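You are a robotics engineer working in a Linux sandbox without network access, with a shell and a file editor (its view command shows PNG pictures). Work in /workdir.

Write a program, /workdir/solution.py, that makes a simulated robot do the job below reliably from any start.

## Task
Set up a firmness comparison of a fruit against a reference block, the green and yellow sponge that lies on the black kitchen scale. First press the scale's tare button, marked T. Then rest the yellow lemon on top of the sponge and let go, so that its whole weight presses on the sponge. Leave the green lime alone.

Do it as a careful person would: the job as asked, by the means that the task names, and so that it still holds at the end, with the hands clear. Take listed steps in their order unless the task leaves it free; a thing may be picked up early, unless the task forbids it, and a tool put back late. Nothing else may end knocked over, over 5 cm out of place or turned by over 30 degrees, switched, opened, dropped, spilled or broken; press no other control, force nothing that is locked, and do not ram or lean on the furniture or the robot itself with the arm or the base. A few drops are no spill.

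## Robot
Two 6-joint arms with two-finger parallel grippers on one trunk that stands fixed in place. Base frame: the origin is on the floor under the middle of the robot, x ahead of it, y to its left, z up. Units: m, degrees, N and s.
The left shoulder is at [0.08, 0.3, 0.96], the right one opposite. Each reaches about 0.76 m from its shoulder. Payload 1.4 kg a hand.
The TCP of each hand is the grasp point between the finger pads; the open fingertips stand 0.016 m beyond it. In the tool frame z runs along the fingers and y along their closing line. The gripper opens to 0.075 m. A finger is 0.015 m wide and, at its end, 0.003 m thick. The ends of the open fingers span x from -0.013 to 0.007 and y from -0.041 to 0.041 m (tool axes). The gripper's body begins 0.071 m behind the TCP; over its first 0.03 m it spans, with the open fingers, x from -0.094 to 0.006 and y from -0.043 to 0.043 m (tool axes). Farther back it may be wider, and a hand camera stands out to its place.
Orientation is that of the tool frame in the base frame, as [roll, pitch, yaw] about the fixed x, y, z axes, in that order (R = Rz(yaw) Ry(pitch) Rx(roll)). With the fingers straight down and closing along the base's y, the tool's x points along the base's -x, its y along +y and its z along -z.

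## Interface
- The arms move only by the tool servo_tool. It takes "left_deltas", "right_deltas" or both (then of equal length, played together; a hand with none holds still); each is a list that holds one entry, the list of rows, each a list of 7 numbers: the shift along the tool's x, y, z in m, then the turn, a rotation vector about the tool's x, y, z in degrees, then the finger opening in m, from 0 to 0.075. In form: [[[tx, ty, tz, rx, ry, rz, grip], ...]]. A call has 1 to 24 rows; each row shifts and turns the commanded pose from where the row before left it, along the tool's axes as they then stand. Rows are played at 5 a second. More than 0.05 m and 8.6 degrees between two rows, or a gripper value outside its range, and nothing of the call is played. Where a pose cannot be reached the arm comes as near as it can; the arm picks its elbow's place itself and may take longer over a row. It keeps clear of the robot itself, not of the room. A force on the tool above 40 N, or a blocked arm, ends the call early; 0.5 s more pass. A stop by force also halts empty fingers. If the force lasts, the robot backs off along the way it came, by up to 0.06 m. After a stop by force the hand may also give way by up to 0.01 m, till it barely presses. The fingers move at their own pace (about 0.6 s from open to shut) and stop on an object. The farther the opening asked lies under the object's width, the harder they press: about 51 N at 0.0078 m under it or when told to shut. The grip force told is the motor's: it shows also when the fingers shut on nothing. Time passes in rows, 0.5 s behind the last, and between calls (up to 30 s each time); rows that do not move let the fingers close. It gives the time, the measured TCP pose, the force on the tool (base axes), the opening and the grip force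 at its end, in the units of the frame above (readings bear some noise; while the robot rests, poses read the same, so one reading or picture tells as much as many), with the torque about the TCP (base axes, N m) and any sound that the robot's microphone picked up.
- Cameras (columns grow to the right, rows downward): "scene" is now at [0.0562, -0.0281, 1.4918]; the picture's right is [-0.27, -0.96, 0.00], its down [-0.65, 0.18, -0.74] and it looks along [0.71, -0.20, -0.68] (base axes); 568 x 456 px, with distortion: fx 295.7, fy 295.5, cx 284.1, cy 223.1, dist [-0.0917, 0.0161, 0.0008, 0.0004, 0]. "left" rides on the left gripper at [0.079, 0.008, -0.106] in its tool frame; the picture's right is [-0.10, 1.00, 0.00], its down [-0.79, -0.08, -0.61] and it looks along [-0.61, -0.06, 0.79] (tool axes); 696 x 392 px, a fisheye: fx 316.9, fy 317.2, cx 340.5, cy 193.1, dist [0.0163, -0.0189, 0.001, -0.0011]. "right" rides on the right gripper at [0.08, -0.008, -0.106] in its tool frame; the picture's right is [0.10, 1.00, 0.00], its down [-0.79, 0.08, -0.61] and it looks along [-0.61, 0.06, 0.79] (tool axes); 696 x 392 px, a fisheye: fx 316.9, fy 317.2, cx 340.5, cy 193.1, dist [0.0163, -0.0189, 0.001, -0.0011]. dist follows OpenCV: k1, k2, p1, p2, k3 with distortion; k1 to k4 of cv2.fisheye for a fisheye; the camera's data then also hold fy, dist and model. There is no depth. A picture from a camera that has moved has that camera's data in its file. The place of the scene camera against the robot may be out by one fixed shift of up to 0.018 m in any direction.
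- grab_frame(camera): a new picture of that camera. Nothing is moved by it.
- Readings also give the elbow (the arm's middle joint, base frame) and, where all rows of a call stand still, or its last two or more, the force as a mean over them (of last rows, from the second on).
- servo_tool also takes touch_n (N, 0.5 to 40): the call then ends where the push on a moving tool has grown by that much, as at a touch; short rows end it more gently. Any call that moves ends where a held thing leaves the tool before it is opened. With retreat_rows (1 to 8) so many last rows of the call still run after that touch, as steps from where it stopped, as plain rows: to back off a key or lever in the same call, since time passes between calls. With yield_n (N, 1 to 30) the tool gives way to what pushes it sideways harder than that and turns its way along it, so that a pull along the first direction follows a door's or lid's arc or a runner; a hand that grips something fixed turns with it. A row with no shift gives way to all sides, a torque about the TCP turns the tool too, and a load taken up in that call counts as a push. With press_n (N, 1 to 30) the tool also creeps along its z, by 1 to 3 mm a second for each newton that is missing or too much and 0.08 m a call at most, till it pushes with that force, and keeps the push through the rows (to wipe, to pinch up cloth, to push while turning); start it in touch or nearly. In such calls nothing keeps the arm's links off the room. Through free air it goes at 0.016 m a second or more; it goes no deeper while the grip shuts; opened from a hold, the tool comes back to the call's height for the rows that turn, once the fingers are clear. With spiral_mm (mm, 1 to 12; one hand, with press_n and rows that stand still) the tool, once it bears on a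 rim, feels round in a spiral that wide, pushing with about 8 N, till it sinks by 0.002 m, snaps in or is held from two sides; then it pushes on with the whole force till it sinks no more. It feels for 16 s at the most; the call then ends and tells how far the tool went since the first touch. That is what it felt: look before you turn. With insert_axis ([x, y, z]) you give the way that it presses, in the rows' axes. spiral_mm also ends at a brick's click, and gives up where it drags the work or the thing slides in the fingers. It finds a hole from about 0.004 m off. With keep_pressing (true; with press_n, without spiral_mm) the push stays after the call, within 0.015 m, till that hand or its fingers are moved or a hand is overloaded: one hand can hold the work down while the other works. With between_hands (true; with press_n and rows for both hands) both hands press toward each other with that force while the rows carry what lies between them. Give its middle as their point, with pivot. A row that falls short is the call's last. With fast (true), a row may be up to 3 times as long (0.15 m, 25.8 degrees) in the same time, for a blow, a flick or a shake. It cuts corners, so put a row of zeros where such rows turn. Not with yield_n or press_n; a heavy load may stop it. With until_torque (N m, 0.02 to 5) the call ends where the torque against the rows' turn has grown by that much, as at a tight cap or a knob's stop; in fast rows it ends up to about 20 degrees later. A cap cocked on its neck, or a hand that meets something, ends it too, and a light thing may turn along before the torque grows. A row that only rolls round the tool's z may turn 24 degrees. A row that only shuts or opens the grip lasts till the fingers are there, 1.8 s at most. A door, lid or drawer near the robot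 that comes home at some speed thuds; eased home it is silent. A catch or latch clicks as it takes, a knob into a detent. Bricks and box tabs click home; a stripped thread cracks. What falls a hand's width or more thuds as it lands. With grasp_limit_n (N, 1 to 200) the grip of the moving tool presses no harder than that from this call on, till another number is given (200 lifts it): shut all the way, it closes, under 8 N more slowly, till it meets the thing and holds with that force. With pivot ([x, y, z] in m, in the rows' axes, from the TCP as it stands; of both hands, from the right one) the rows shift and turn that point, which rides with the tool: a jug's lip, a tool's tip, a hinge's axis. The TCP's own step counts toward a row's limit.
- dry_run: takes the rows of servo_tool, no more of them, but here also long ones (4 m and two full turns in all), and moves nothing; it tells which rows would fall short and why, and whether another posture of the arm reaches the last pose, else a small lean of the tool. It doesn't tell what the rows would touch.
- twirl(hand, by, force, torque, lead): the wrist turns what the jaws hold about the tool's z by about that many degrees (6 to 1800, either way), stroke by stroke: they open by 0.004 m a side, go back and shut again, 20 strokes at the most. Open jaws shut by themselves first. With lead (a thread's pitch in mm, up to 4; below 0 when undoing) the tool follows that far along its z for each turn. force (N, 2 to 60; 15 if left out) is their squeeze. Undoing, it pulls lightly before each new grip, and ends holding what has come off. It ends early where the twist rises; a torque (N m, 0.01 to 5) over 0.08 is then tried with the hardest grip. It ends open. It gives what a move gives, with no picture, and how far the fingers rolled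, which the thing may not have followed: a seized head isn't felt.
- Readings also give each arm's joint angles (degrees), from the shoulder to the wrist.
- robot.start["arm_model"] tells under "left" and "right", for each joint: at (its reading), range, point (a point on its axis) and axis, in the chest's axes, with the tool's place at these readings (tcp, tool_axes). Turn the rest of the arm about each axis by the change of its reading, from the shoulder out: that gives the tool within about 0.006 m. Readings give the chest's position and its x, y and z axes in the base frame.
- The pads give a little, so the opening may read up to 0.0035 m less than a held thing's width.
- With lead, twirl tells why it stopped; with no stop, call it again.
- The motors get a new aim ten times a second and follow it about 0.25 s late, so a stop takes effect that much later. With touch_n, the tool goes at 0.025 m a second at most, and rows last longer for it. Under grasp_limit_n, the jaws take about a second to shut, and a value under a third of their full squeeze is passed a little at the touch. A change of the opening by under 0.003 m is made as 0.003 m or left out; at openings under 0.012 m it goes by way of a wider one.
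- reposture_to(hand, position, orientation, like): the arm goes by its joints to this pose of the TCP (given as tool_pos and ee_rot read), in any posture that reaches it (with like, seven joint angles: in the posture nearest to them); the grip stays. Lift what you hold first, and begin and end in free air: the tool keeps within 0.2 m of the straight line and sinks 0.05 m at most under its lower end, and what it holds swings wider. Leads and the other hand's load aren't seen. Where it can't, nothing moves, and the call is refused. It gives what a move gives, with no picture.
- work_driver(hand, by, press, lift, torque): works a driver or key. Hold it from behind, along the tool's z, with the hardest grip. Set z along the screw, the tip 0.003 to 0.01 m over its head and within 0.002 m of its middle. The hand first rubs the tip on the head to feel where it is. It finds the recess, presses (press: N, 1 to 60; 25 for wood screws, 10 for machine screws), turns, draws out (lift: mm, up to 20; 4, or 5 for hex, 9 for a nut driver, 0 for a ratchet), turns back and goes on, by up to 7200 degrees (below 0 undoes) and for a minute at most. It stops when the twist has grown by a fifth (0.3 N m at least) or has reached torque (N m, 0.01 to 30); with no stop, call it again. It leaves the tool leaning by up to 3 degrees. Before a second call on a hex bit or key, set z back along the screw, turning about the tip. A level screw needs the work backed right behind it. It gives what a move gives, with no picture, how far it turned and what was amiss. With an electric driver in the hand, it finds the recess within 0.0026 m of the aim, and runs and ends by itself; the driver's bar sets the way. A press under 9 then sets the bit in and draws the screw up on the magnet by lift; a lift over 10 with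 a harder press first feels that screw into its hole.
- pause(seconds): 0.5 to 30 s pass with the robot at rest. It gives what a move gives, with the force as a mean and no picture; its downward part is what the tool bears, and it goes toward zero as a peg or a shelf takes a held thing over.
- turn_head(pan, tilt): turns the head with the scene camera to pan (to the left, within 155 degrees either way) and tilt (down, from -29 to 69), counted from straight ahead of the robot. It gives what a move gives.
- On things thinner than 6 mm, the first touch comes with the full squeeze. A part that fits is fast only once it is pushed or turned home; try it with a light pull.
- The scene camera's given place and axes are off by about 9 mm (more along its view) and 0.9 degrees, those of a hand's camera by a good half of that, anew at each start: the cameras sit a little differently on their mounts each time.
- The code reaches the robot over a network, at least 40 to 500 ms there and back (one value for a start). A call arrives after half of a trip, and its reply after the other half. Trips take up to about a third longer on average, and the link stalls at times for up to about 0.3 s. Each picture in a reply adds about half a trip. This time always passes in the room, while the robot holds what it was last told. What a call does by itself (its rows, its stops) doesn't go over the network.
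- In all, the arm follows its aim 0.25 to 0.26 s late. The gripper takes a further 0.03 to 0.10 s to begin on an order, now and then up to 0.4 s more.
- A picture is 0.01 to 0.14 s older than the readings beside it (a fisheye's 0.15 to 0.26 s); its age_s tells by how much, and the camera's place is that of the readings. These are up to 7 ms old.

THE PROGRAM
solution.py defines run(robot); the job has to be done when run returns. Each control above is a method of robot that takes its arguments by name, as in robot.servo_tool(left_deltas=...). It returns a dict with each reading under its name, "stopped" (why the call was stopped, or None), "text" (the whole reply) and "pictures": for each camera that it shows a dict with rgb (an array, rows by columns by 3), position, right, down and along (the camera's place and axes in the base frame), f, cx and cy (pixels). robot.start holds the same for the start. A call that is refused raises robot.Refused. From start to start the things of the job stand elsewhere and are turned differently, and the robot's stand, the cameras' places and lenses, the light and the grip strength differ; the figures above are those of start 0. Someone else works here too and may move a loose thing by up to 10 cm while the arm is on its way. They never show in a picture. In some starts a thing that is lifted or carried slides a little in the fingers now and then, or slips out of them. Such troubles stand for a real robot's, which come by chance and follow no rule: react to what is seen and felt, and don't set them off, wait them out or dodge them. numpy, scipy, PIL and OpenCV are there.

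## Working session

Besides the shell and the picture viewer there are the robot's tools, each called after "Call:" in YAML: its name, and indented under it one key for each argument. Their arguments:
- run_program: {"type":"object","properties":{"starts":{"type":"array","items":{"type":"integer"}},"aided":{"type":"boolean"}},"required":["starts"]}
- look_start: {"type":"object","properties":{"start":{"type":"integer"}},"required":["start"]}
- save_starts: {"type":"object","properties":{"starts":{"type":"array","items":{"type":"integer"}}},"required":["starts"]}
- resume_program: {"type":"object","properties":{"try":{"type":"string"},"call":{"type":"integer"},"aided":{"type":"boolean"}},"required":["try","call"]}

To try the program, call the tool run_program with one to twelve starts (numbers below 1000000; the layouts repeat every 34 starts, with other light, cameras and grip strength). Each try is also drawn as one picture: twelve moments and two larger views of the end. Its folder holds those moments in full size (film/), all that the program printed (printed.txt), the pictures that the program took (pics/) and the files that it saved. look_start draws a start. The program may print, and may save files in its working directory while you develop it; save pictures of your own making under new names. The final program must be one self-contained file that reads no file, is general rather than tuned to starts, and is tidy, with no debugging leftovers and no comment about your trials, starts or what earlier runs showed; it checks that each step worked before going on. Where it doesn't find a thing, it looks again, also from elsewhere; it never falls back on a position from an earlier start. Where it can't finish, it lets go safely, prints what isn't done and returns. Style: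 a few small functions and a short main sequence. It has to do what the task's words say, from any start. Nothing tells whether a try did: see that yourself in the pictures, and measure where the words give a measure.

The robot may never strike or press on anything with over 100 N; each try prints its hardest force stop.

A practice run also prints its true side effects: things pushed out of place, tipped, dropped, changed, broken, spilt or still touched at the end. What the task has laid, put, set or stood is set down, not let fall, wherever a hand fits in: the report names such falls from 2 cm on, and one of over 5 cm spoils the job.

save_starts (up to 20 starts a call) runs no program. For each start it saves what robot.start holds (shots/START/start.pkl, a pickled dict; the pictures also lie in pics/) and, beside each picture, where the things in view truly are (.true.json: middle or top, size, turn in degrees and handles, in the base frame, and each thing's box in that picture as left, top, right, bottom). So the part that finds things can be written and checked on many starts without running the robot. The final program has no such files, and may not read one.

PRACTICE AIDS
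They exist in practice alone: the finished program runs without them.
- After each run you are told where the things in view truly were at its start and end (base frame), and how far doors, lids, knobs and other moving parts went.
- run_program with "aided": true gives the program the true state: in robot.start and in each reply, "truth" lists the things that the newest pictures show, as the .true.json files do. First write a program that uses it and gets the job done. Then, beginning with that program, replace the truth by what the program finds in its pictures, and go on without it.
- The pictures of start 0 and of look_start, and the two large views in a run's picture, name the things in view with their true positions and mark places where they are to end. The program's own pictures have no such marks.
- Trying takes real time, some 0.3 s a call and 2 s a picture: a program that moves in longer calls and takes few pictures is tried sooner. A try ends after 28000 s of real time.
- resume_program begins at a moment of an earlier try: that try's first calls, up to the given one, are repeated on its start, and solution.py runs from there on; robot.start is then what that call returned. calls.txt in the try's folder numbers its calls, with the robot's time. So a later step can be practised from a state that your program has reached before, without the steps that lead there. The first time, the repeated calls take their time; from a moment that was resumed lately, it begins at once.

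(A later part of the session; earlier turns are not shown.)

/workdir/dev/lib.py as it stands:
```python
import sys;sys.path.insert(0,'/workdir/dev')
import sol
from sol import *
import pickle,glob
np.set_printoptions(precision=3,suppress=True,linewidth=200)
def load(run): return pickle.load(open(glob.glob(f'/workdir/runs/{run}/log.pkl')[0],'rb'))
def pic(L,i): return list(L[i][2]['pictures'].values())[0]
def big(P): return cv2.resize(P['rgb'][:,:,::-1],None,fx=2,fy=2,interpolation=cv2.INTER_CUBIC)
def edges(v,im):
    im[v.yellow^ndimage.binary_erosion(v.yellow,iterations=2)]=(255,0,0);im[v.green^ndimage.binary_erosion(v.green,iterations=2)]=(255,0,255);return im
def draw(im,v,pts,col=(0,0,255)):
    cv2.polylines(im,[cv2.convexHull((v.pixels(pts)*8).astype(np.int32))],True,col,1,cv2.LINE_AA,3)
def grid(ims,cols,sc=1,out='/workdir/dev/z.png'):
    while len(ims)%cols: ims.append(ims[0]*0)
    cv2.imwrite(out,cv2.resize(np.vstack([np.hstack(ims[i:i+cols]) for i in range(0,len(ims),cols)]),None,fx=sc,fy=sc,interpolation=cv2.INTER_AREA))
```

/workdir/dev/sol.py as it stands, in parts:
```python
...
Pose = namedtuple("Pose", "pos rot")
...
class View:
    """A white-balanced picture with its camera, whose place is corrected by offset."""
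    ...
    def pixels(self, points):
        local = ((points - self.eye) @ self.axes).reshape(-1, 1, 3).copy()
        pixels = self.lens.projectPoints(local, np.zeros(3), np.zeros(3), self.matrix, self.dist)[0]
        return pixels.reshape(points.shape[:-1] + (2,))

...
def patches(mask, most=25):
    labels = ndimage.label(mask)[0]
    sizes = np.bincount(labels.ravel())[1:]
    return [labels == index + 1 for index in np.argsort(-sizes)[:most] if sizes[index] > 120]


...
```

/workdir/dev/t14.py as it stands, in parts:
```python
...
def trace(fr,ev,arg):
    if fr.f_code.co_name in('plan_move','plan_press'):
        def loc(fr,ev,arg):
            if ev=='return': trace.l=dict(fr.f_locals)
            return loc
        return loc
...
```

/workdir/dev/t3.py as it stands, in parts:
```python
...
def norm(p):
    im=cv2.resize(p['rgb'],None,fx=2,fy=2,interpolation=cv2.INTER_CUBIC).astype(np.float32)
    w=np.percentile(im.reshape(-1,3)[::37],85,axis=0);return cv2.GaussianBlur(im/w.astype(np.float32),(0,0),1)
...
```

```bash
cd /workdir/dev && cat > t26.py <<'E'
from lib import *
import re
ims=[]
for spec in sys.argv[2:]:
    run,idx=spec.split(':')
    L=load(run)
    for i in map(int,idx.split(',')):
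        P=pic(L,i); v=View(P,np.zeros(3)); im=big(P)
        if sys.argv[1]=='e': edges(v,im)
        im=cv2.resize(im,(1044,588),interpolation=cv2.INTER_AREA)
        cv2.putText(im,run+' '+str(i),(10,30),0,0.8,(0,0,255),2); ims.append(im)
grid(ims,2 if len(ims)<7 else 3,0.9 if len(ims)<7 else 0.62)
E
for s in 3 7 22; do echo == $s; grep -E "plan|find_sponge|lens" ../runs/011_start$s/trace.txt | head -12|cut -c1-120; done; python t26.py n 011_start32:5,10,17,21,35,61
```

```text
== 3
6 find_sponge [631.5 117.1 959.5] [-0. -1. -1.] 0.85
6 plan_press left (-10, 42) 
10 lens_shift [ 6.1 -1.5  0.2] 
29 find_sponge [632.5 117.3 960. ] [-0. -1.  1.] 0.85
31 find_sponge [632.4 107.1 959.8] [-0. -1.  2.] 0.84
31 plan_move right (30, 38) [490.  -50.  938.6] (-10, 38) 
34 lens_shift [ 4.4  0.8 -2.1] 
59 find_sponge [632.2 107.2 959.5] [-0. -0.  1.] 0.85
59 plan_move left (10, 50) None (-10, 58) 
77 find_sponge [602.4 109.1 959.9] [  4. -13.   4.] 0.45
80 find_sponge None 0.37
91 find_sponge [632.6 107.1 959.9] [-0. -1.  1.] 0.85
== 7
4 find_sponge [580.3  55.4 959.7] [ 0. -0.  1.] 0.76
4 plan_press right (20, 38) 
8 lens_shift [ 3.6  2.  -0.2] 
26 find_sponge [580.3  55.2 959.7] [ 0. -0.  1.] 0.75
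28 find_sponge [581.1  62.3 959.7] [ 0. -0.  1.] 0.75
28 plan_move right (-20, 50) None (40, 62) 
45 find_sponge None 0.17
57 find_sponge [581.2  62.1 959.7] [ 0. -0.  1.] 0.76
57 plan_move right (-20, 50) None (40, 62) 
72 find_sponge None 0.36
85 find_sponge [581.1  62.2 959.7] [ 0. -0.  2.] 0.75
85 plan_move right (-20, 50) None (40, 62) 
== 22
6 find_sponge [547.3  51.4 960. ] [ 0. -0. -4.] 0.55
6 plan_press left (-10, 34) 
10 lens_shift [ 1.3 -1.3  6.2] 
31 find_sponge [546.7  51.4 960. ] [-0. -0. -3.] 0.55
33 find_sponge [546.1  61.3 959.9] [ -0.   0. 172.] 0.55
33 plan_move right (40, 46) None (30, 58) 
36 lens_shift [-0.1 -2.9 -0.3] 
52 find_sponge [511.4  49.7 977.2] [ -1.   6. 173.] 0.44
54 find_sponge None 0.32
65 find_sponge [546.5  61.3 959.9] [ -0.   0. 172.] 0.55
65 plan_move right (40, 46) None (30, 58) 
81 find_sponge None 0.29Traceback (most recent call last):
  File "/workdir/dev/t26.py", line 8, in <module>
    P=pic(L,i); v=View(P,np.zeros(3)); im=big(P)
  File "/workdir/dev/lib.py", line 7, in pic
    def pic(L,i): return list(L[i][2]['pictures'].values())[0]
                         ~~~~~~~~~~~~~~~~~~~~~~~~~~~~~~~~~~^^^
IndexError: list index out of range
```

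View /workdir/dev/z.png

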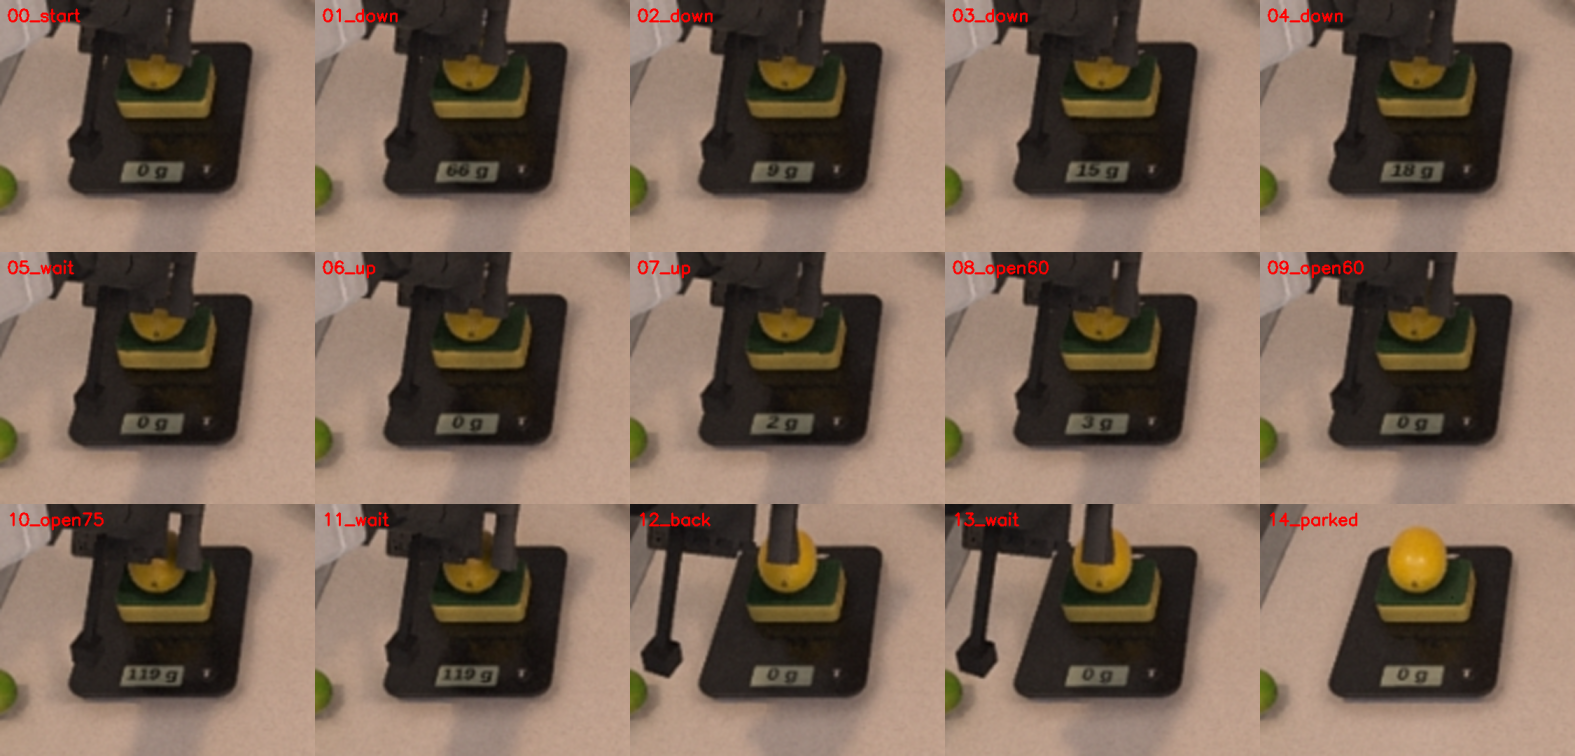

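```bash
cd /workdir/dev && python t26.py e 011_start32:7,10,17,21,35,61
```

```text
(no output)
```

View /workdir/dev/z.png

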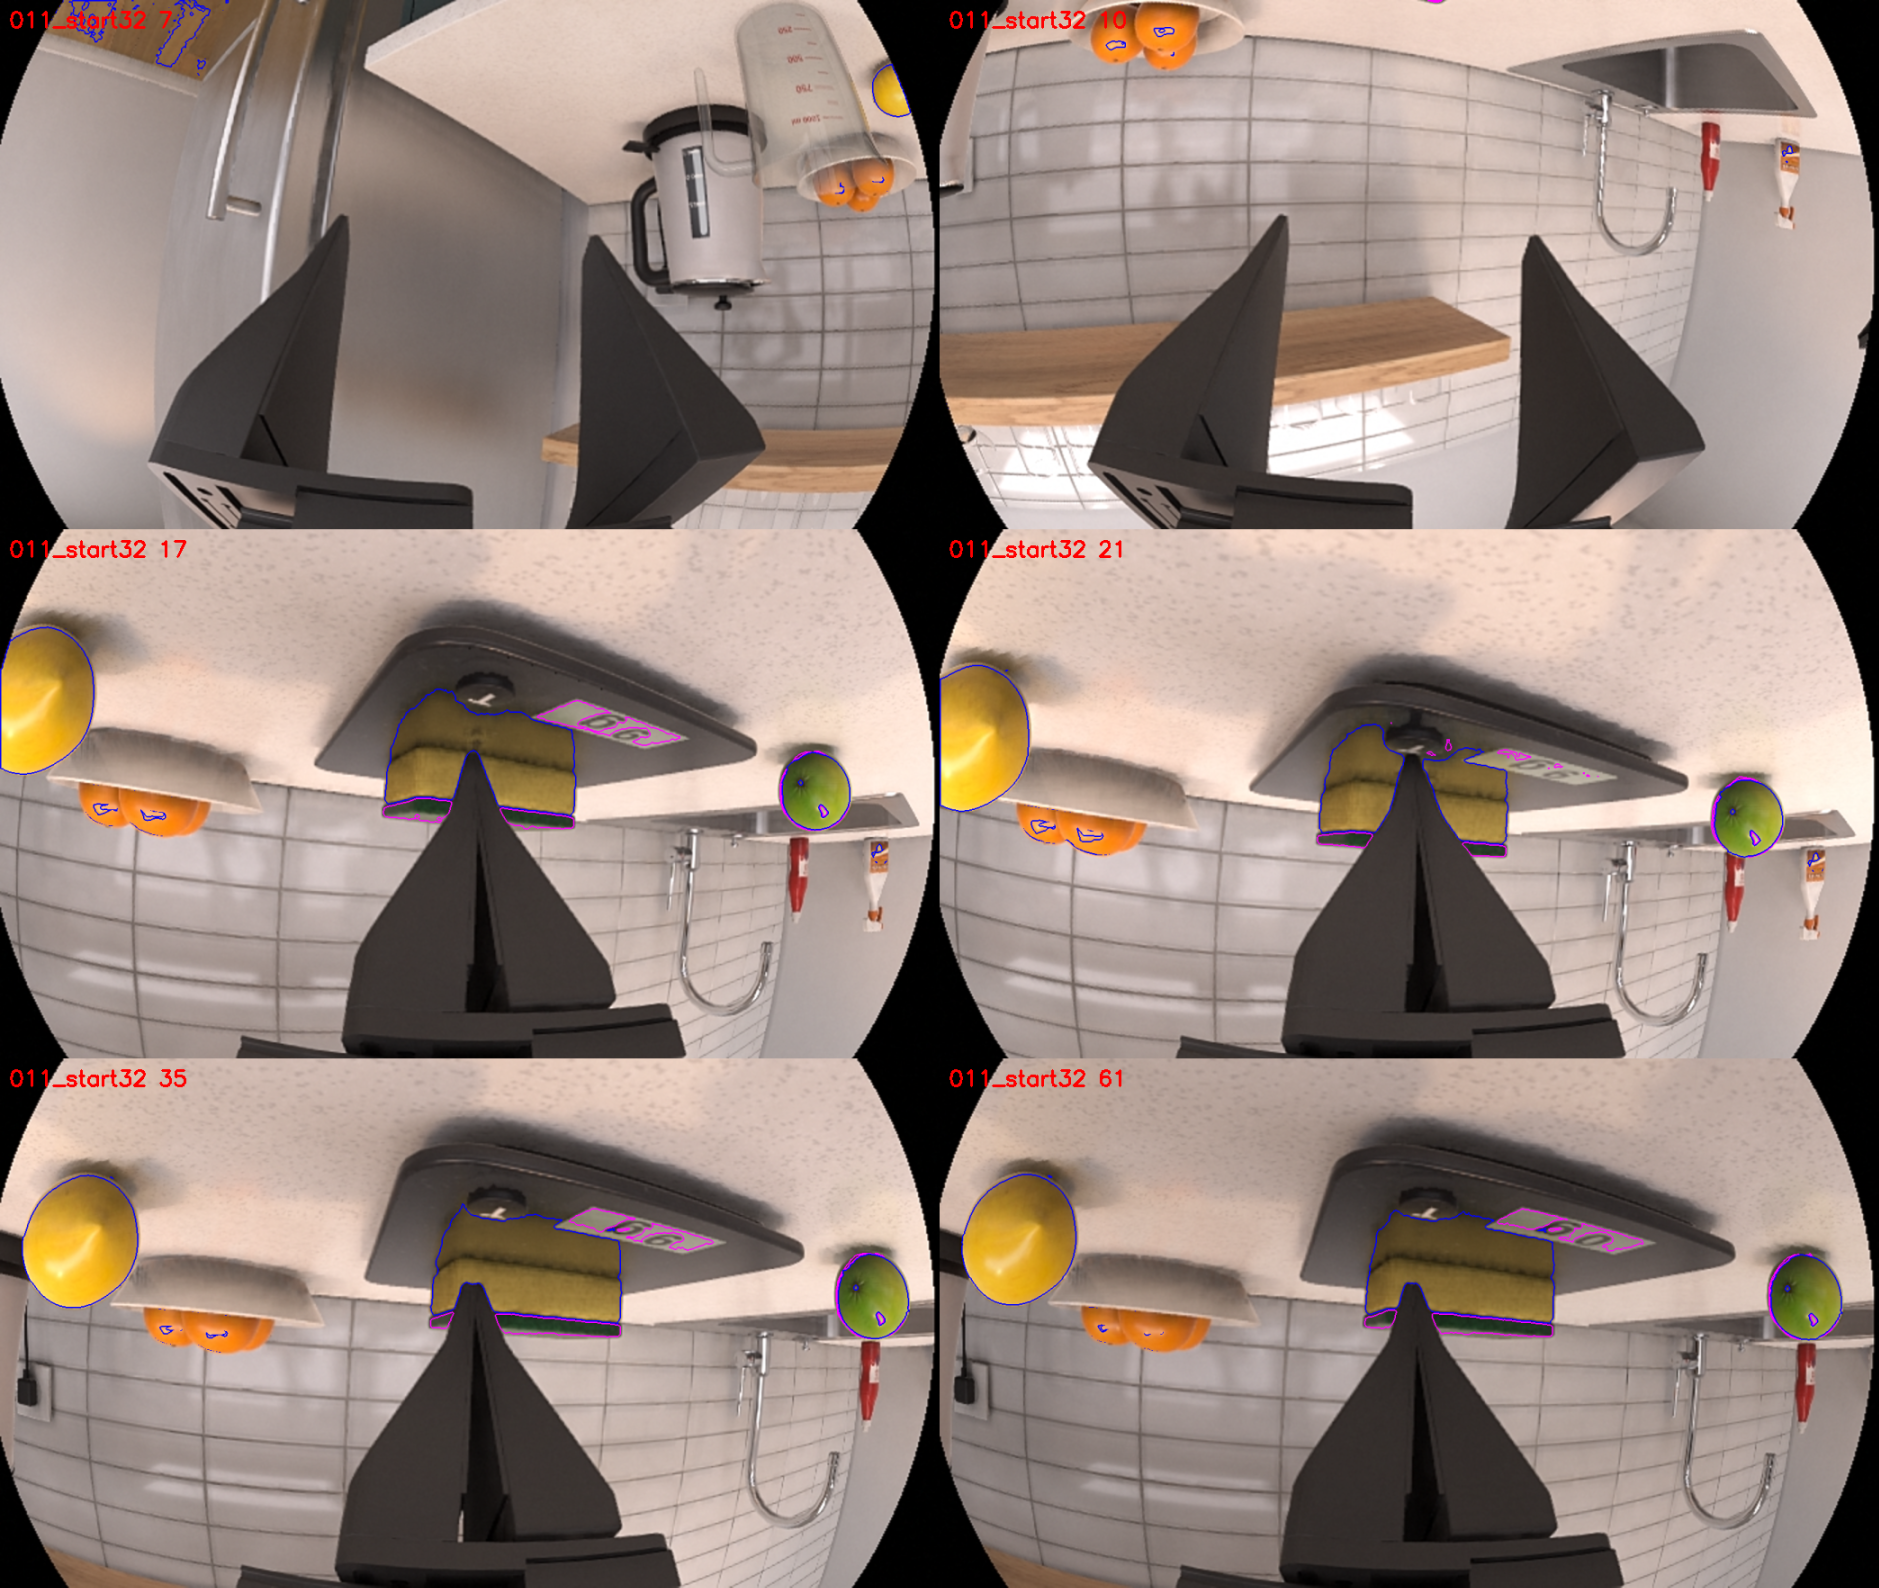

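```bash
cd /workdir/dev && python t26.py e 011_start3:77,80 011_start7:45,72 011_start22:52,54,81 011_start26:45,47
```

```text
(no output)
```

View /workdir/dev/z.png

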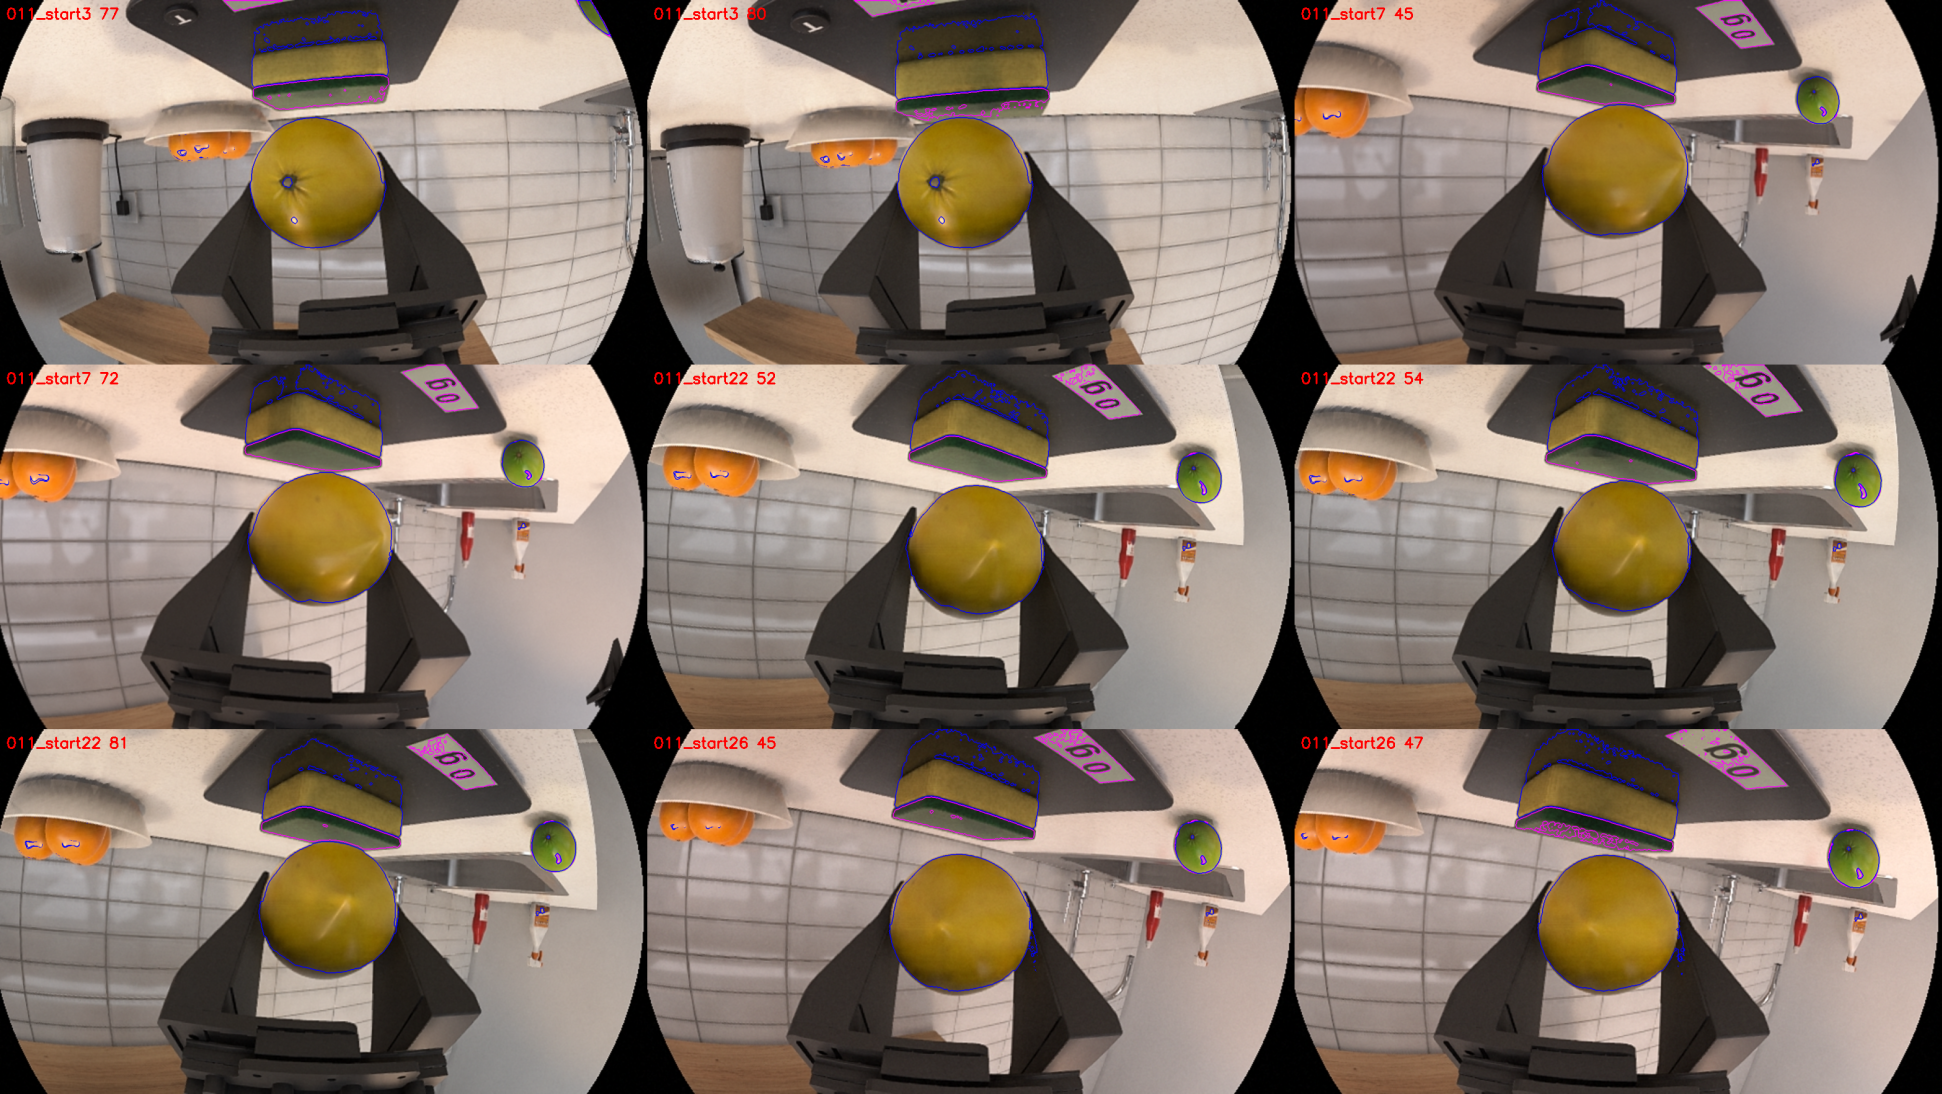

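```bash
cd /workdir && grep -vE "find_lemon \[.* (98|95)[0-9]\.[0-9]\] \[ *-?0\. +-?0\. .*0\.[789]" runs/011_start5/trace.txt | cut -c1-140 | sed -n 28,110p; echo; tail -38 runs/011_start7/trace.txt | cut -c1-140
```

```text
27    left t 50.9 pos [ 244.3  482.2 1159.2] lag [ 1.8 -0.3 -1. ] F [-0.1, 0.9, 1.3] w 0.0008 0.1
28    left t 52.5 pos [ 244.   482.6 1159.1] lag [ 1.5  0.1 -1.1] F [0.5, -0.5, -1.0] w 0.075 0.0
30 find_scale [547.5 114.4 927.6] [-0. -0. -0.] 0.94
30 find_sponge [649.2 115.4 959.9] [ -0.   1. 172.] 0.62
30 find_lemon [626.5 -41.5 938.9] [ -0.  -0. -80.] 0.93
32 find_scale [534.4 111.5 927.6] [-0. -0. -0.] 0.93
32 find_sponge [633.5 111.1 960. ] [ 0. -1. -1.] 0.63
32 find_lemon [613.3 -44.2 938.9] [ -0.  -0. -80.] 0.93
32 plan_move left (-40, 58) None (-10, 58) 
34    left t 70.4 pos [ 515.8   26.9 1174.9] lag [-1.6  1.8 -0.1] F [-3.8, 2.0, -2.9] w 0.075 0.0
35    left t 72.0 pos [556.3   4.6 984.9] lag [ 1.4 -0.2 -1.7] F [0.6, -0.9, 0.9] w 0.075 0.1
36 find_lemon [612.5 -41.9 944.7] [ -1.  -0. -79.] 0.78
37    left t 73.7 pos [576.5 -10.  978.9] lag [1.1 1.7 3.4] F [-8.0, 4.8, -2.3] w 0.075 0.1
38    left t 74.5 pos [575.9 -11.2 975.7] lag [0.2 2.5 5.2] F [-1.7, 1.5, 0.4] w 0.075 0.0
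39    left t 75.3 pos [576.1 -11.6 972.3] lag [-0.5  2.8  3.7] F [-2.8, 2.6, 1.1] w 0.075 0.0
40 find_lemon [611.2 -43.7 942.2] [ -0.  -1. -80.] 0.75
41    left t 77.1 pos [594.1 -31.  953.2] lag [-1.4  1.9  1.5] F [-8.7, 5.9, -1.5] w 0.075 0.0
42    left t 77.9 pos [595.8 -31.9 956.8] lag [-0.6  0.2  2.8] F [-1.6, 0.6, 0.2] w 0.075 0.1
43    left t 78.8 pos [596.6 -31.4 956.9] lag [ 1.  -1.1  4.3] F [3.2, -0.8, 2.3] w 0.075 0.0
44 find_lemon [616.2 -40.6 942.3] [  -0.   -1. -180.] 0.77
45    left t 80.4 pos [612.4 -38.6 949.2] lag [-2.7  0.9 11.2] F [-12.9, 7.0, 1.5] w 0.075 0.0
46    left t 81.2 pos [615.2 -39.7 949.3] lag [-3.7  1.8 18.2] F [-5.4, 2.5, 4.1] w 0.075 0.1
47    left t 82.0 pos [615.2 -39.9 948.6] lag [-4.7  2.6 24.6] F [-6.7, 4.3, 5.6] w 0.075 0.1
48 find_lemon [617.8 -38.3 940.5] [ -0.  -0. 179.] 0.57
48 in_hand [6.4 2.9 5.1] [134.  42. -57.] 
49    left t 85.1 pos [615.4 -39.9 947.8] lag [-4.5  2.6 23.8] F [-4.0, 2.8, 8.6] w 0.0618 11.3
49 in_hand [5.7 2.8 4.5] [135.  42. -57.] 
51    left t 90.6 pos [614.6 -40.6 949.7] lag [-0.7 -0.6  1.8] F [0.9, -0.3, -0.8] w 0.075 0.2
52    left t 93.2 pos [564.3   5.8 970. ] lag [  7.5  -3.3 -25.6] F [6.3, -4.7, 1.5] w 0.075 0.0
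54    left t 102.3 pos [ 249.3  482.7 1138. ] lag [  6.8   0.2 -22.2] F [-0.9, -1.2, -2.6] w 0.075 0.0
56 find_scale [534.5 111.2 927.6] [-0. -0. -0.] 0.93
56 find_sponge [635.8 112.  959.9] [ -0.   1. 172.] 0.63
56 find_lemon [614.2 -43.4 938.9] [ -0.  -0. -77.] 0.94
56 plan_move left (-40, 58) None (-20, 58) 
58    left t 114.9 pos [ 521.8   26.1 1153.1] lag [  3.5   0.2 -22. ] F [0.1, 0.2, 1.0] w 0.075 0.1
59    left t 116.5 pos [557.9   5.3 970. ] lag [  2.1  -0.3 -16.6] F [-8.2, 4.6, -1.7] w 0.075 0.0
60 find_lemon [612.4 -41.4 943.5] [ -0.  -1. -77.] 0.80
61    left t 118.3 pos [579.4 -11.2 973.2] lag [  4.9  -0.1 -16. ] F [-6.9, 4.6, -1.6] w 0.075 0.0
62    left t 119.2 pos [578.7 -12.6 973.4] lag [  6.9  -1.4 -15.3] F [-0.7, 1.2, -0.2] w 0.075 0.1
63    left t 120.0 pos [576.3 -11.7 968.4] lag [  6.5  -1.7 -19.5] F [6.7, -3.2, 1.6] w 0.075 0.1
64 find_lemon [611.8 -42.8 942.2] [ -1.  -1. -78.] 0.69
65    left t 121.6 pos [594.9 -27.8 958.9] lag [  5.9  -0.4 -16. ] F [-6.7, 4.2, -0.9] w 0.075 0.0
66    left t 122.4 pos [595.8 -28.5 955.2] lag [  6.1   0.3 -16.3] F [-5.6, 4.5, -0.6] w 0.075 0.1
67 find_lemon [617.2 -41.3 942. ] [ -0.  -1. 178.] 0.72
68    left t 124.2 pos [616.2 -40.6 950.3] lag [ 5.1  1.  -8. ] F [-9.3, 6.2, -0.3] w 0.075 0.1
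69    left t 125.0 pos [616.5 -40.6 949.9] lag [ 4.4  1.7 -0.1] F [-5.8, 3.9, 4.4] w 0.075 0.1
70    left t 125.9 pos [616.4 -40.6 949.6] lag [3.6 2.4 7.5] F [-4.6, 3.7, 8.4] w 0.075 0.0
71 find_lemon [617.6 -40.  940.4] [ -0.  -1. 175.] 0.64
71 in_hand [7.6 1.2 5.3] [136.  46. -54.] 
72    left t 128.8 pos [616.6 -40.4 949.5] lag [3.8 2.6 7.4] F [-8.3, 6.4, 6.6] w 0.0558 11.4
72 in_hand [7.5 1.  5.2] [136.  46. -54.] 
74    left t 133.9 pos [616.9 -39.8 951.2] lag [0.2 0.7 1.6] F [-5.2, 3.1, -0.3] w 0.0747 0.0
75    left t 136.6 pos [566.4   1.9 964.8] lag [  8.2  -6.7 -32.5] F [5.2, -3.0, 0.0] w 0.0747 0.0
77    left t 145.6 pos [ 248.7  479.5 1132.4] lag [  6.2  -3.  -27.8] F [-0.1, -1.5, -2.8] w 0.0747 0.0
79 find_scale [534.6 111.2 927.6] [-0. -0. -0.] 0.93
79 find_sponge [634.4 110.  959.4] [-0. -0.  1.] 0.72
79 find_lemon [622.9 -41.6 938.8] [  0.  -0. -56.] 0.96
79 plan_move left (-30, 58) None (-20, 58) 
81    left t 158.4 pos [ 522.    17.3 1146.8] lag [  1.7  -1.9 -30.4] F [-5.3, 3.4, -3.1] w 0.0747 0.1
82    left t 160.0 pos [559.2  -6.9 960.4] lag [  2.4  -3.5 -26.1] F [-1.7, 1.2, -0.8] w 0.0747 0.2
83 find_lemon [621.3 -40.6 942.3] [  0.  -0. -60.] 0.78
84    left t 161.8 pos [581.5 -17.8 973.7] lag [  2.9  -4.  -23.9] F [-8.9, 5.0, -3.3] w 0.0747 0.0
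85    left t 162.6 pos [581.8 -17.3 973.9] lag [  3.8  -4.  -21.5] F [-1.6, 0.2, 0.7] w 0.0747 0.0
86    left t 163.4 pos [581.9 -17.7 973.8] lag [  4.8  -4.4 -19.2] F [0.3, -1.9, 2.2] w 0.0747 0.0
87 find_lemon [621.4 -37.7 942.8] [  1.  -1. -57.] 0.77
88    left t 165.1 pos [600.7 -26.4 950.9] lag [  2.4  -3.8 -24.3] F [-7.4, 4.2, -0.4] w 0.0747 0.1
89    left t 165.9 pos [603.3 -27.  955.5] lag [  2.7  -3.7 -24.8] F [-2.8, 1.9, -0.8] w 0.0747 0.1
90 find_lemon [625.  -39.  942.3] [  1.  -1. 118.] 0.80
91    left t 167.7 pos [620.8 -38.3 941.5] lag [ -1.6  -2.9 -25.6] F [-9.6, 6.9, -0.4] w 0.0747 0.0
92    left t 168.6 pos [623.1 -40.1 939. ] lag [ -3.5  -4.  -28.9] F [-8.6, 4.4, -1.4] w 0.0747 0.2
93    left t 169.4 pos [624.2 -40.9 939.1] lag [ -4.4  -5.8 -32.1] F [-9.4, 4.5, -1.5] w 0.0747 0.1
94 find_lemon [623.9 -37.7 942.9] [  1.  -2. -65.] 0.73
94 in_hand [-2.2  2.6 -3.7] [ 141.  -41. -130.] 
95    left t 172.0 pos [625.8 -41.6 939.9] lag [ -2.8  -6.5 -31.3] F [-3.6, 1.5, 0.3] w 0.058 10.4
95 in_hand [-0.6  2.4 -4.7] [ 141.  -41. -130.] 
97    left t 177.1 pos [625.7 -42.9 938. ] lag [-1.2 -0.8 -1. ] F [-2.3, 1.6, -1.4] w 0.075 0.1
98    left t 179.7 pos [566.6  -3.3 973.5] lag [  5.8   0.6 -13.2] F [6.3, -4.1, 0.4] w 0.075 0.1
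100    left t 189.4 pos [ 248.9  482.  1155.2] lag [ 6.4 -0.5 -5. ] F [1.2, -1.2, 1.1] w 0.075 0.1
102 find_scale [539.3 108.6 927.6] [-0. -0.  2.] 0.94
102 find_sponge [644.4 112.7 959.9] [ -0.   1. 172.] 0.62
102 find_lemon [622.8 -42.8 938.8] [  0.  -0. -55.] 0.96
102 plan_move left (-40, 58) None (0, 62) 
104    left t 201.9 pos [ 530.2   32.2 1167.7] lag [ 3.9  5.9 -9.8] F [-6.2, 3.5, -4.9] w 0.075 0.0

132    right t 300.2 pos [ 601.7 -120.8  962.1] lag [-2.6  0.5 -9.2] F [-3.2, -1.5, -2.8] w 0.0541 9.2
134    right t 305.1 pos [ 604.6 -120.4  946.6] lag [ 0.  -0.3 -3.2] F [4.4, 3.3, 0.4] w 0.075 0.1
135    right t 307.6 pos [ 543.2  -99.6 1004.9] lag [ 3.4 -3.1 -2.8] F [5.7, 3.6, 2.2] w 0.075 0.0
137    right t 316.0 pos [ 247.3 -485.4 1162.2] lag [ 4.8 -2.9  2. ] F [2.4, 0.3, 3.4] w 0.075 0.1
139 find_scale [486.3  62.2 926.9] [-0.  1.  0.] 0.91
139 find_sponge [581.9  62.2 959.7] [ 0. -0.  2.] 0.76
139 find_lemon [ 555.2 -101.7  988. ] [  0.   0. -10.] 0.75
139 find_lemon [ 585.7 -109.7  955.2] [  0.  -0. 151.] 0.96
139 find_lemon [ 602.3 -113.4  938.7] [  0.   0. 149.] 0.98
139 plan_move right (-20, 50) None (40, 62) 
141    right t 328.9 pos [ 499.6 -117.2 1165.9] lag [-2.1 -4.7  2. ] F [0.6, -0.9, -0.1] w 0.075 0.0
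142    right t 330.6 pos [ 539.6  -92.6 1004. ] lag [ 2.1 -2.8  7.5] F [0.1, -0.7, 0.6] w 0.075 0.0
143 find_lemon [ 597.4 -118.6  956.1] [ -0.   3. 149.] 0.84
144    right t 332.6 pos [ 555.1 -105.   990.3] lag [-0.7 -3.7  6.4] F [-8.9, -5.8, -3.4] w 0.075 0.1
145    right t 333.5 pos [ 560.  -102.3  992.6] lag [ 1.5 -1.8  7.5] F [-7.5, -3.6, -2.6] w 0.075 0.1
146    right t 334.4 pos [ 558.6 -103.3  988.2] lag [ 2.2 -0.9  4.3] F [1.2, 1.8, 1.5] w 0.075 0.0
147 find_lemon [ 599.1 -121.6  954.1] [ -0.   5. 146.] 0.86
148    right t 336.6 pos [ 577.2 -116.6  970.8] lag [-1.7 -2.5  4.9] F [-4.0, -1.7, -0.1] w 0.075 0.0
149    right t 337.5 pos [ 583.3 -113.4  973.2] lag [ 0.5 -0.9  7.9] F [-6.6, -3.7, -1.3] w 0.075 0.1
150    right t 338.5 pos [ 582.2 -114.5  966.1] lag [ 1.6 -0.4  3.8] F [2.9, 2.7, 0.8] w 0.075 0.0
151 find_lemon [ 599.2 -121.   951.5] [ -0.   4. -34.] 0.80
152    right t 340.4 pos [ 596.9 -122.8  953.8] lag [-0.7 -2.1  6.1] F [-6.5, -2.8, -1.0] w 0.075 0.0
153    right t 341.4 pos [ 599.6 -121.2  953.1] lag [-0.3 -2.3  7.7] F [-8.1, -3.4, -1.2] w 0.075 0.0
154 find_lemon [ 598.4 -120.7  950.7] [ -0.   4. 141.] 0.65
154 in_hand [2.7 0.1 0.6] [-160.   42.   26.] 
155    right t 344.9 pos [ 601.7 -120.   953.6] lag [ 1.8 -1.1  8.2] F [4.0, 1.9, 2.2] w 0.0546 9.9
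155 in_hand [ 4.1 -1.8 -0.3] [-160.   42.   26.] 
157    right t 355.1 pos [ 518.4    0.8 1036.3] lag [  1.4  -7.  -12. ] F [3.5, 1.9, -0.8] w 0.0543 9.5
158 find_lemon [ 512.1   -0.5 1032. ] [  -4.   11. -127.] 0.69
158 in_hand [ 6.6  3.  -2.7] [160.  46. -19.] 
158 find_sponge None 0.17
161    right t 363.5 pos [517.9   3.6 994.6] lag [2.2 2.5 4.2] F [-0.4, -0.7, 0.2] w 0.075 0.0
162    right t 366.0 pos [ 461.   -44.  1034.7] lag [6.2 6.  2. ] F [6.2, 4.2, 1.6] w 0.075 0.1
164    right t 375.7 pos [ 251.  -482.3 1163.2] lag [8.5 0.2 3. ] F [1.8, -0.5, 2.5] w 0.075 0.1
166 find_scale [486.1  62.1 927.1] [-0.  1.  0.] 0.77
166 find_sponge None 0.25
168 find_sponge None 0.26
170 find_sponge None 0.27
```

```bash
cd /workdir/dev && cat > t27.py <<'E'
from lib import *
ims=[]
for run,i,c in (('011_start7',166,(.55,.03,.95)),('011_start26',83,(.6,-.02,.95)),('011_start22',33,(.55,.05,.95)),('011_start32',6,(.63,.01,.95))):
    P=pic(load(run),i); v=View(P,np.zeros(3)); u,w=v.pixels(np.array([c]))[0].astype(int)
    sl=np.s_[w-80:w+80,u-100:u+100]
    cm=lambda a,lo,hi: cv2.applyColorMap((np.clip((a[sl]-lo)/(hi-lo),0,1)*255).astype(np.uint8),cv2.COLORMAP_JET)
    b=big(P)
    ims+=[b[sl].copy(),edges(v,b)[sl],cm(v.saturation,0.2,0.8),cm(v.hue,.7,1.2),cm(v.grey,0,1)]
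grid(ims,5,1.8)
E
python t27.py
```

```text
(no output)
```

View /workdir/dev/z.png

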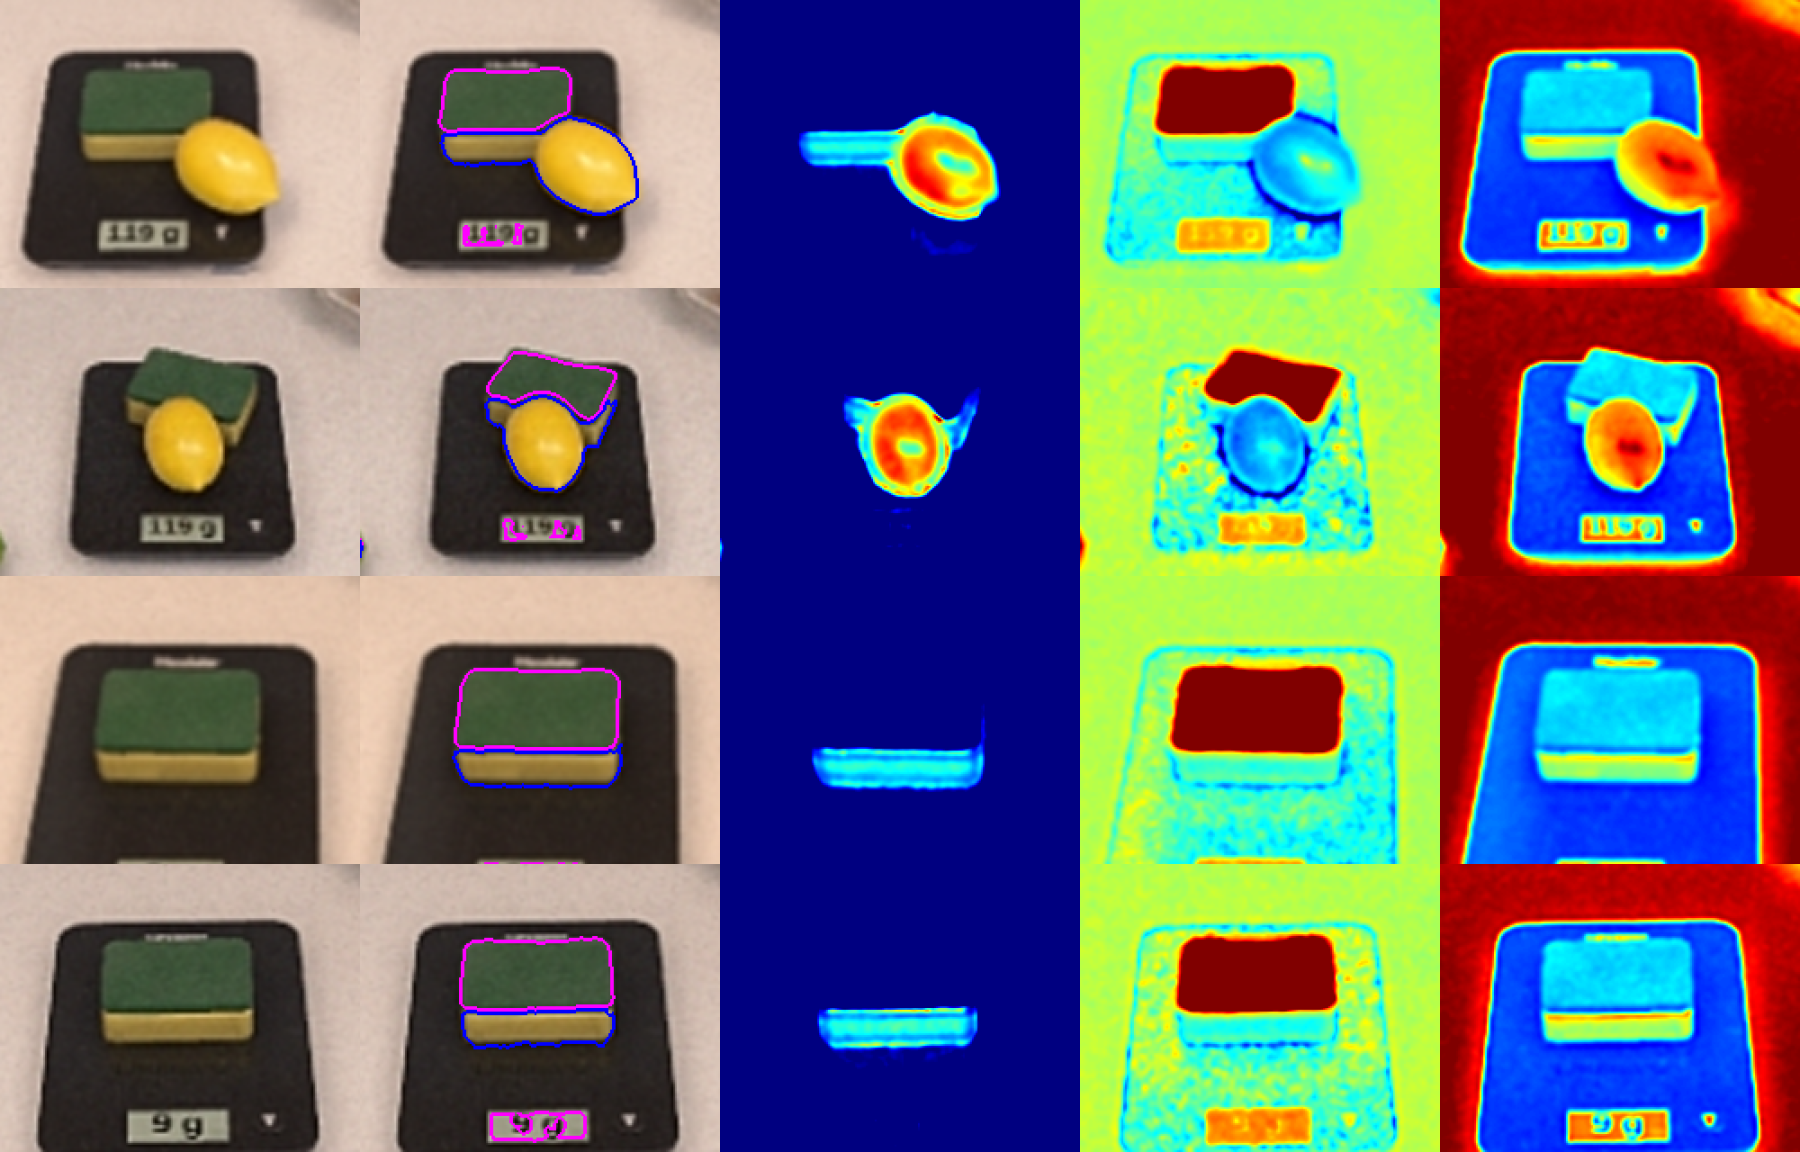

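```bash
cd /workdir/dev && nproc && cat > cache.py <<'E'
# index of (run, log index, finder, guess, result) from the traces
from lib import *
import re
def items(pattern):
    out=[]
    for d in sorted(glob.glob('/workdir/runs/'+pattern)):
        try: tr=open(d+'/trace.txt').read().split('\n')
        except: continue
        for l in tr:
            m=re.match(r'(\d+) (find_\w+) (None|\[(.*?)\] \[(.*?)\]) (\S*)',l)
            if m:
                p=None if m[3]=='None' else Pose(np.array(m[4].split(),float)/1000,Rotation.from_euler('xyz',np.array(m[5].split(),float),degrees=True).as_matrix())
                out.append((d.split('/')[-1],int(m[1]),m[2],p,float(m[6] or 0)))
    return out
E
cat > t28.py <<'E'
from cache import *
import collections
I=items('011*')+items('006*')
for run in sorted({i[0] for i in I}):
    L=load(run); st=collections.defaultdict(list); seen=set()
    for r,i,f,p,sc in I:
        if r!=run or p is None or f=='find_scale' or sc<0.55 or (i,f) in seen or i>100: continue
        seen.add((i,f))
        cam=L[i][1]['camera']; v=View(pic(L,i),np.zeros(3))
        Y=np.zeros(v.grey.shape,np.uint8)
        if f=='find_lemon':
            c=v.pixels(p.pos[None])[0]
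            ps=[q for q in patches(v.yellow,8) if np.median(v.saturation[q])>.44 and .76<np.median(v.hue[q])<1.03]
            if not ps: continue
            q=min(ps,key=lambda q:np.linalg.norm(np.array(ndimage.center_of_mass(q))[::-1]-c))
        else:
            top=[q for q in patches(v.green,4) if np.median(v.grey[q])<.5 and np.median(v.hue[q])>1.15 and np.median(v.saturation[q])<.1]
            if not top: continue
            q=v.yellow&ndimage.maximum_filter(top[0],21)&(v.saturation<.6)
        st[(cam=='scene' and 'head' or 'hand',f[5:])].append(np.r_[np.percentile(v.saturation[q],[10,50,90]),np.median(v.hue[q]),np.median(v.grey[q])])
    print(run,' | '.join(f'{k[0]} {k[1]} {np.round(np.median(x,0),2)}' for k,x in sorted(st.items())))
E
python t28.py 2>&1 | grep -v Warn
```

```text
2
006_start33 hand lemon [0.42 0.6  0.78 0.84 0.51] | hand sponge [0.4  0.44 0.53 0.92 0.59] | head lemon [0.46 0.64 0.71 0.85 0.74] | head sponge [0.34 0.41 0.5  0.93 0.55]
006_start9 hand lemon [0.44 0.63 0.78 0.84 0.47] | hand sponge [0.38 0.42 0.52 0.91 0.53] | head lemon [0.42 0.64 0.73 0.84 0.73] | head sponge [0.35 0.41 0.46 0.94 0.54]
011_start0 hand lemon [0.41 0.58 0.68 0.83 0.49] | head lemon [0.43 0.62 0.7  0.86 0.77] | head sponge [0.36 0.43 0.48 0.93 0.58]
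011_start17 hand lemon [0.41 0.57 0.75 0.83 0.43] | hand sponge [0.41 0.43 0.48 0.91 0.38] | head lemon [0.41 0.62 0.71 0.85 0.73] | head sponge [0.35 0.41 0.45 0.92 0.5 ]
011_start2 hand lemon [0.45 0.61 0.77 0.82 0.4 ] | hand sponge [0.4  0.44 0.49 0.91 0.41] | head lemon [0.41 0.61 0.68 0.87 0.74] | head sponge [0.32 0.41 0.45 0.93 0.53]
011_start22 hand lemon [0.42 0.59 0.73 0.83 0.48] | head lemon [0.43 0.64 0.72 0.85 0.72] | head sponge [0.36 0.41 0.45 0.94 0.53]
011_start24 hand lemon [0.41 0.55 0.74 0.82 0.41] | hand sponge [0.37 0.42 0.46 0.91 0.46] | head lemon [0.36 0.54 0.6  1.   0.78] | head sponge [0.35 0.41 0.45 0.94 0.53]
011_start25 hand lemon [0.42 0.59 0.74 0.83 0.41] | hand sponge [0.38 0.43 0.46 0.9  0.42] | head lemon [0.42 0.64 0.71 0.86 0.75] | head sponge [0.37 0.4  0.45 0.95 0.5 ]
011_start26 hand lemon [0.41 0.57 0.73 0.83 0.49] | head lemon [0.38 0.59 0.68 0.86 0.7 ] | head sponge [0.36 0.41 0.45 0.93 0.55]
011_start27 hand lemon [0.4  0.61 0.76 0.84 0.51] | hand sponge [0.37 0.42 0.46 0.91 0.43] | head lemon [0.37 0.55 0.64 0.95 0.76] | head sponge [0.36 0.42 0.46 0.9  0.55]
011_start3 hand lemon [0.43 0.6  0.71 0.84 0.51] | head lemon [0.39 0.58 0.63 0.9  0.76] | head sponge [0.35 0.41 0.45 0.93 0.55]
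011_start32 head lemon [0.42 0.62 0.7  0.86 0.73] | head sponge [0.36 0.44 0.47 0.92 0.57]
011_start5 hand lemon [0.41 0.57 0.71 0.83 0.47] | head lemon [0.39 0.59 0.67 0.87 0.78] | head sponge [0.36 0.42 0.46 0.94 0.59]
011_start7 hand lemon [0.42 0.58 0.75 0.84 0.49] | head lemon [0.39 0.58 0.65 0.87 0.75] | head sponge [0.36 0.41 0.44 0.94 0.58]
```

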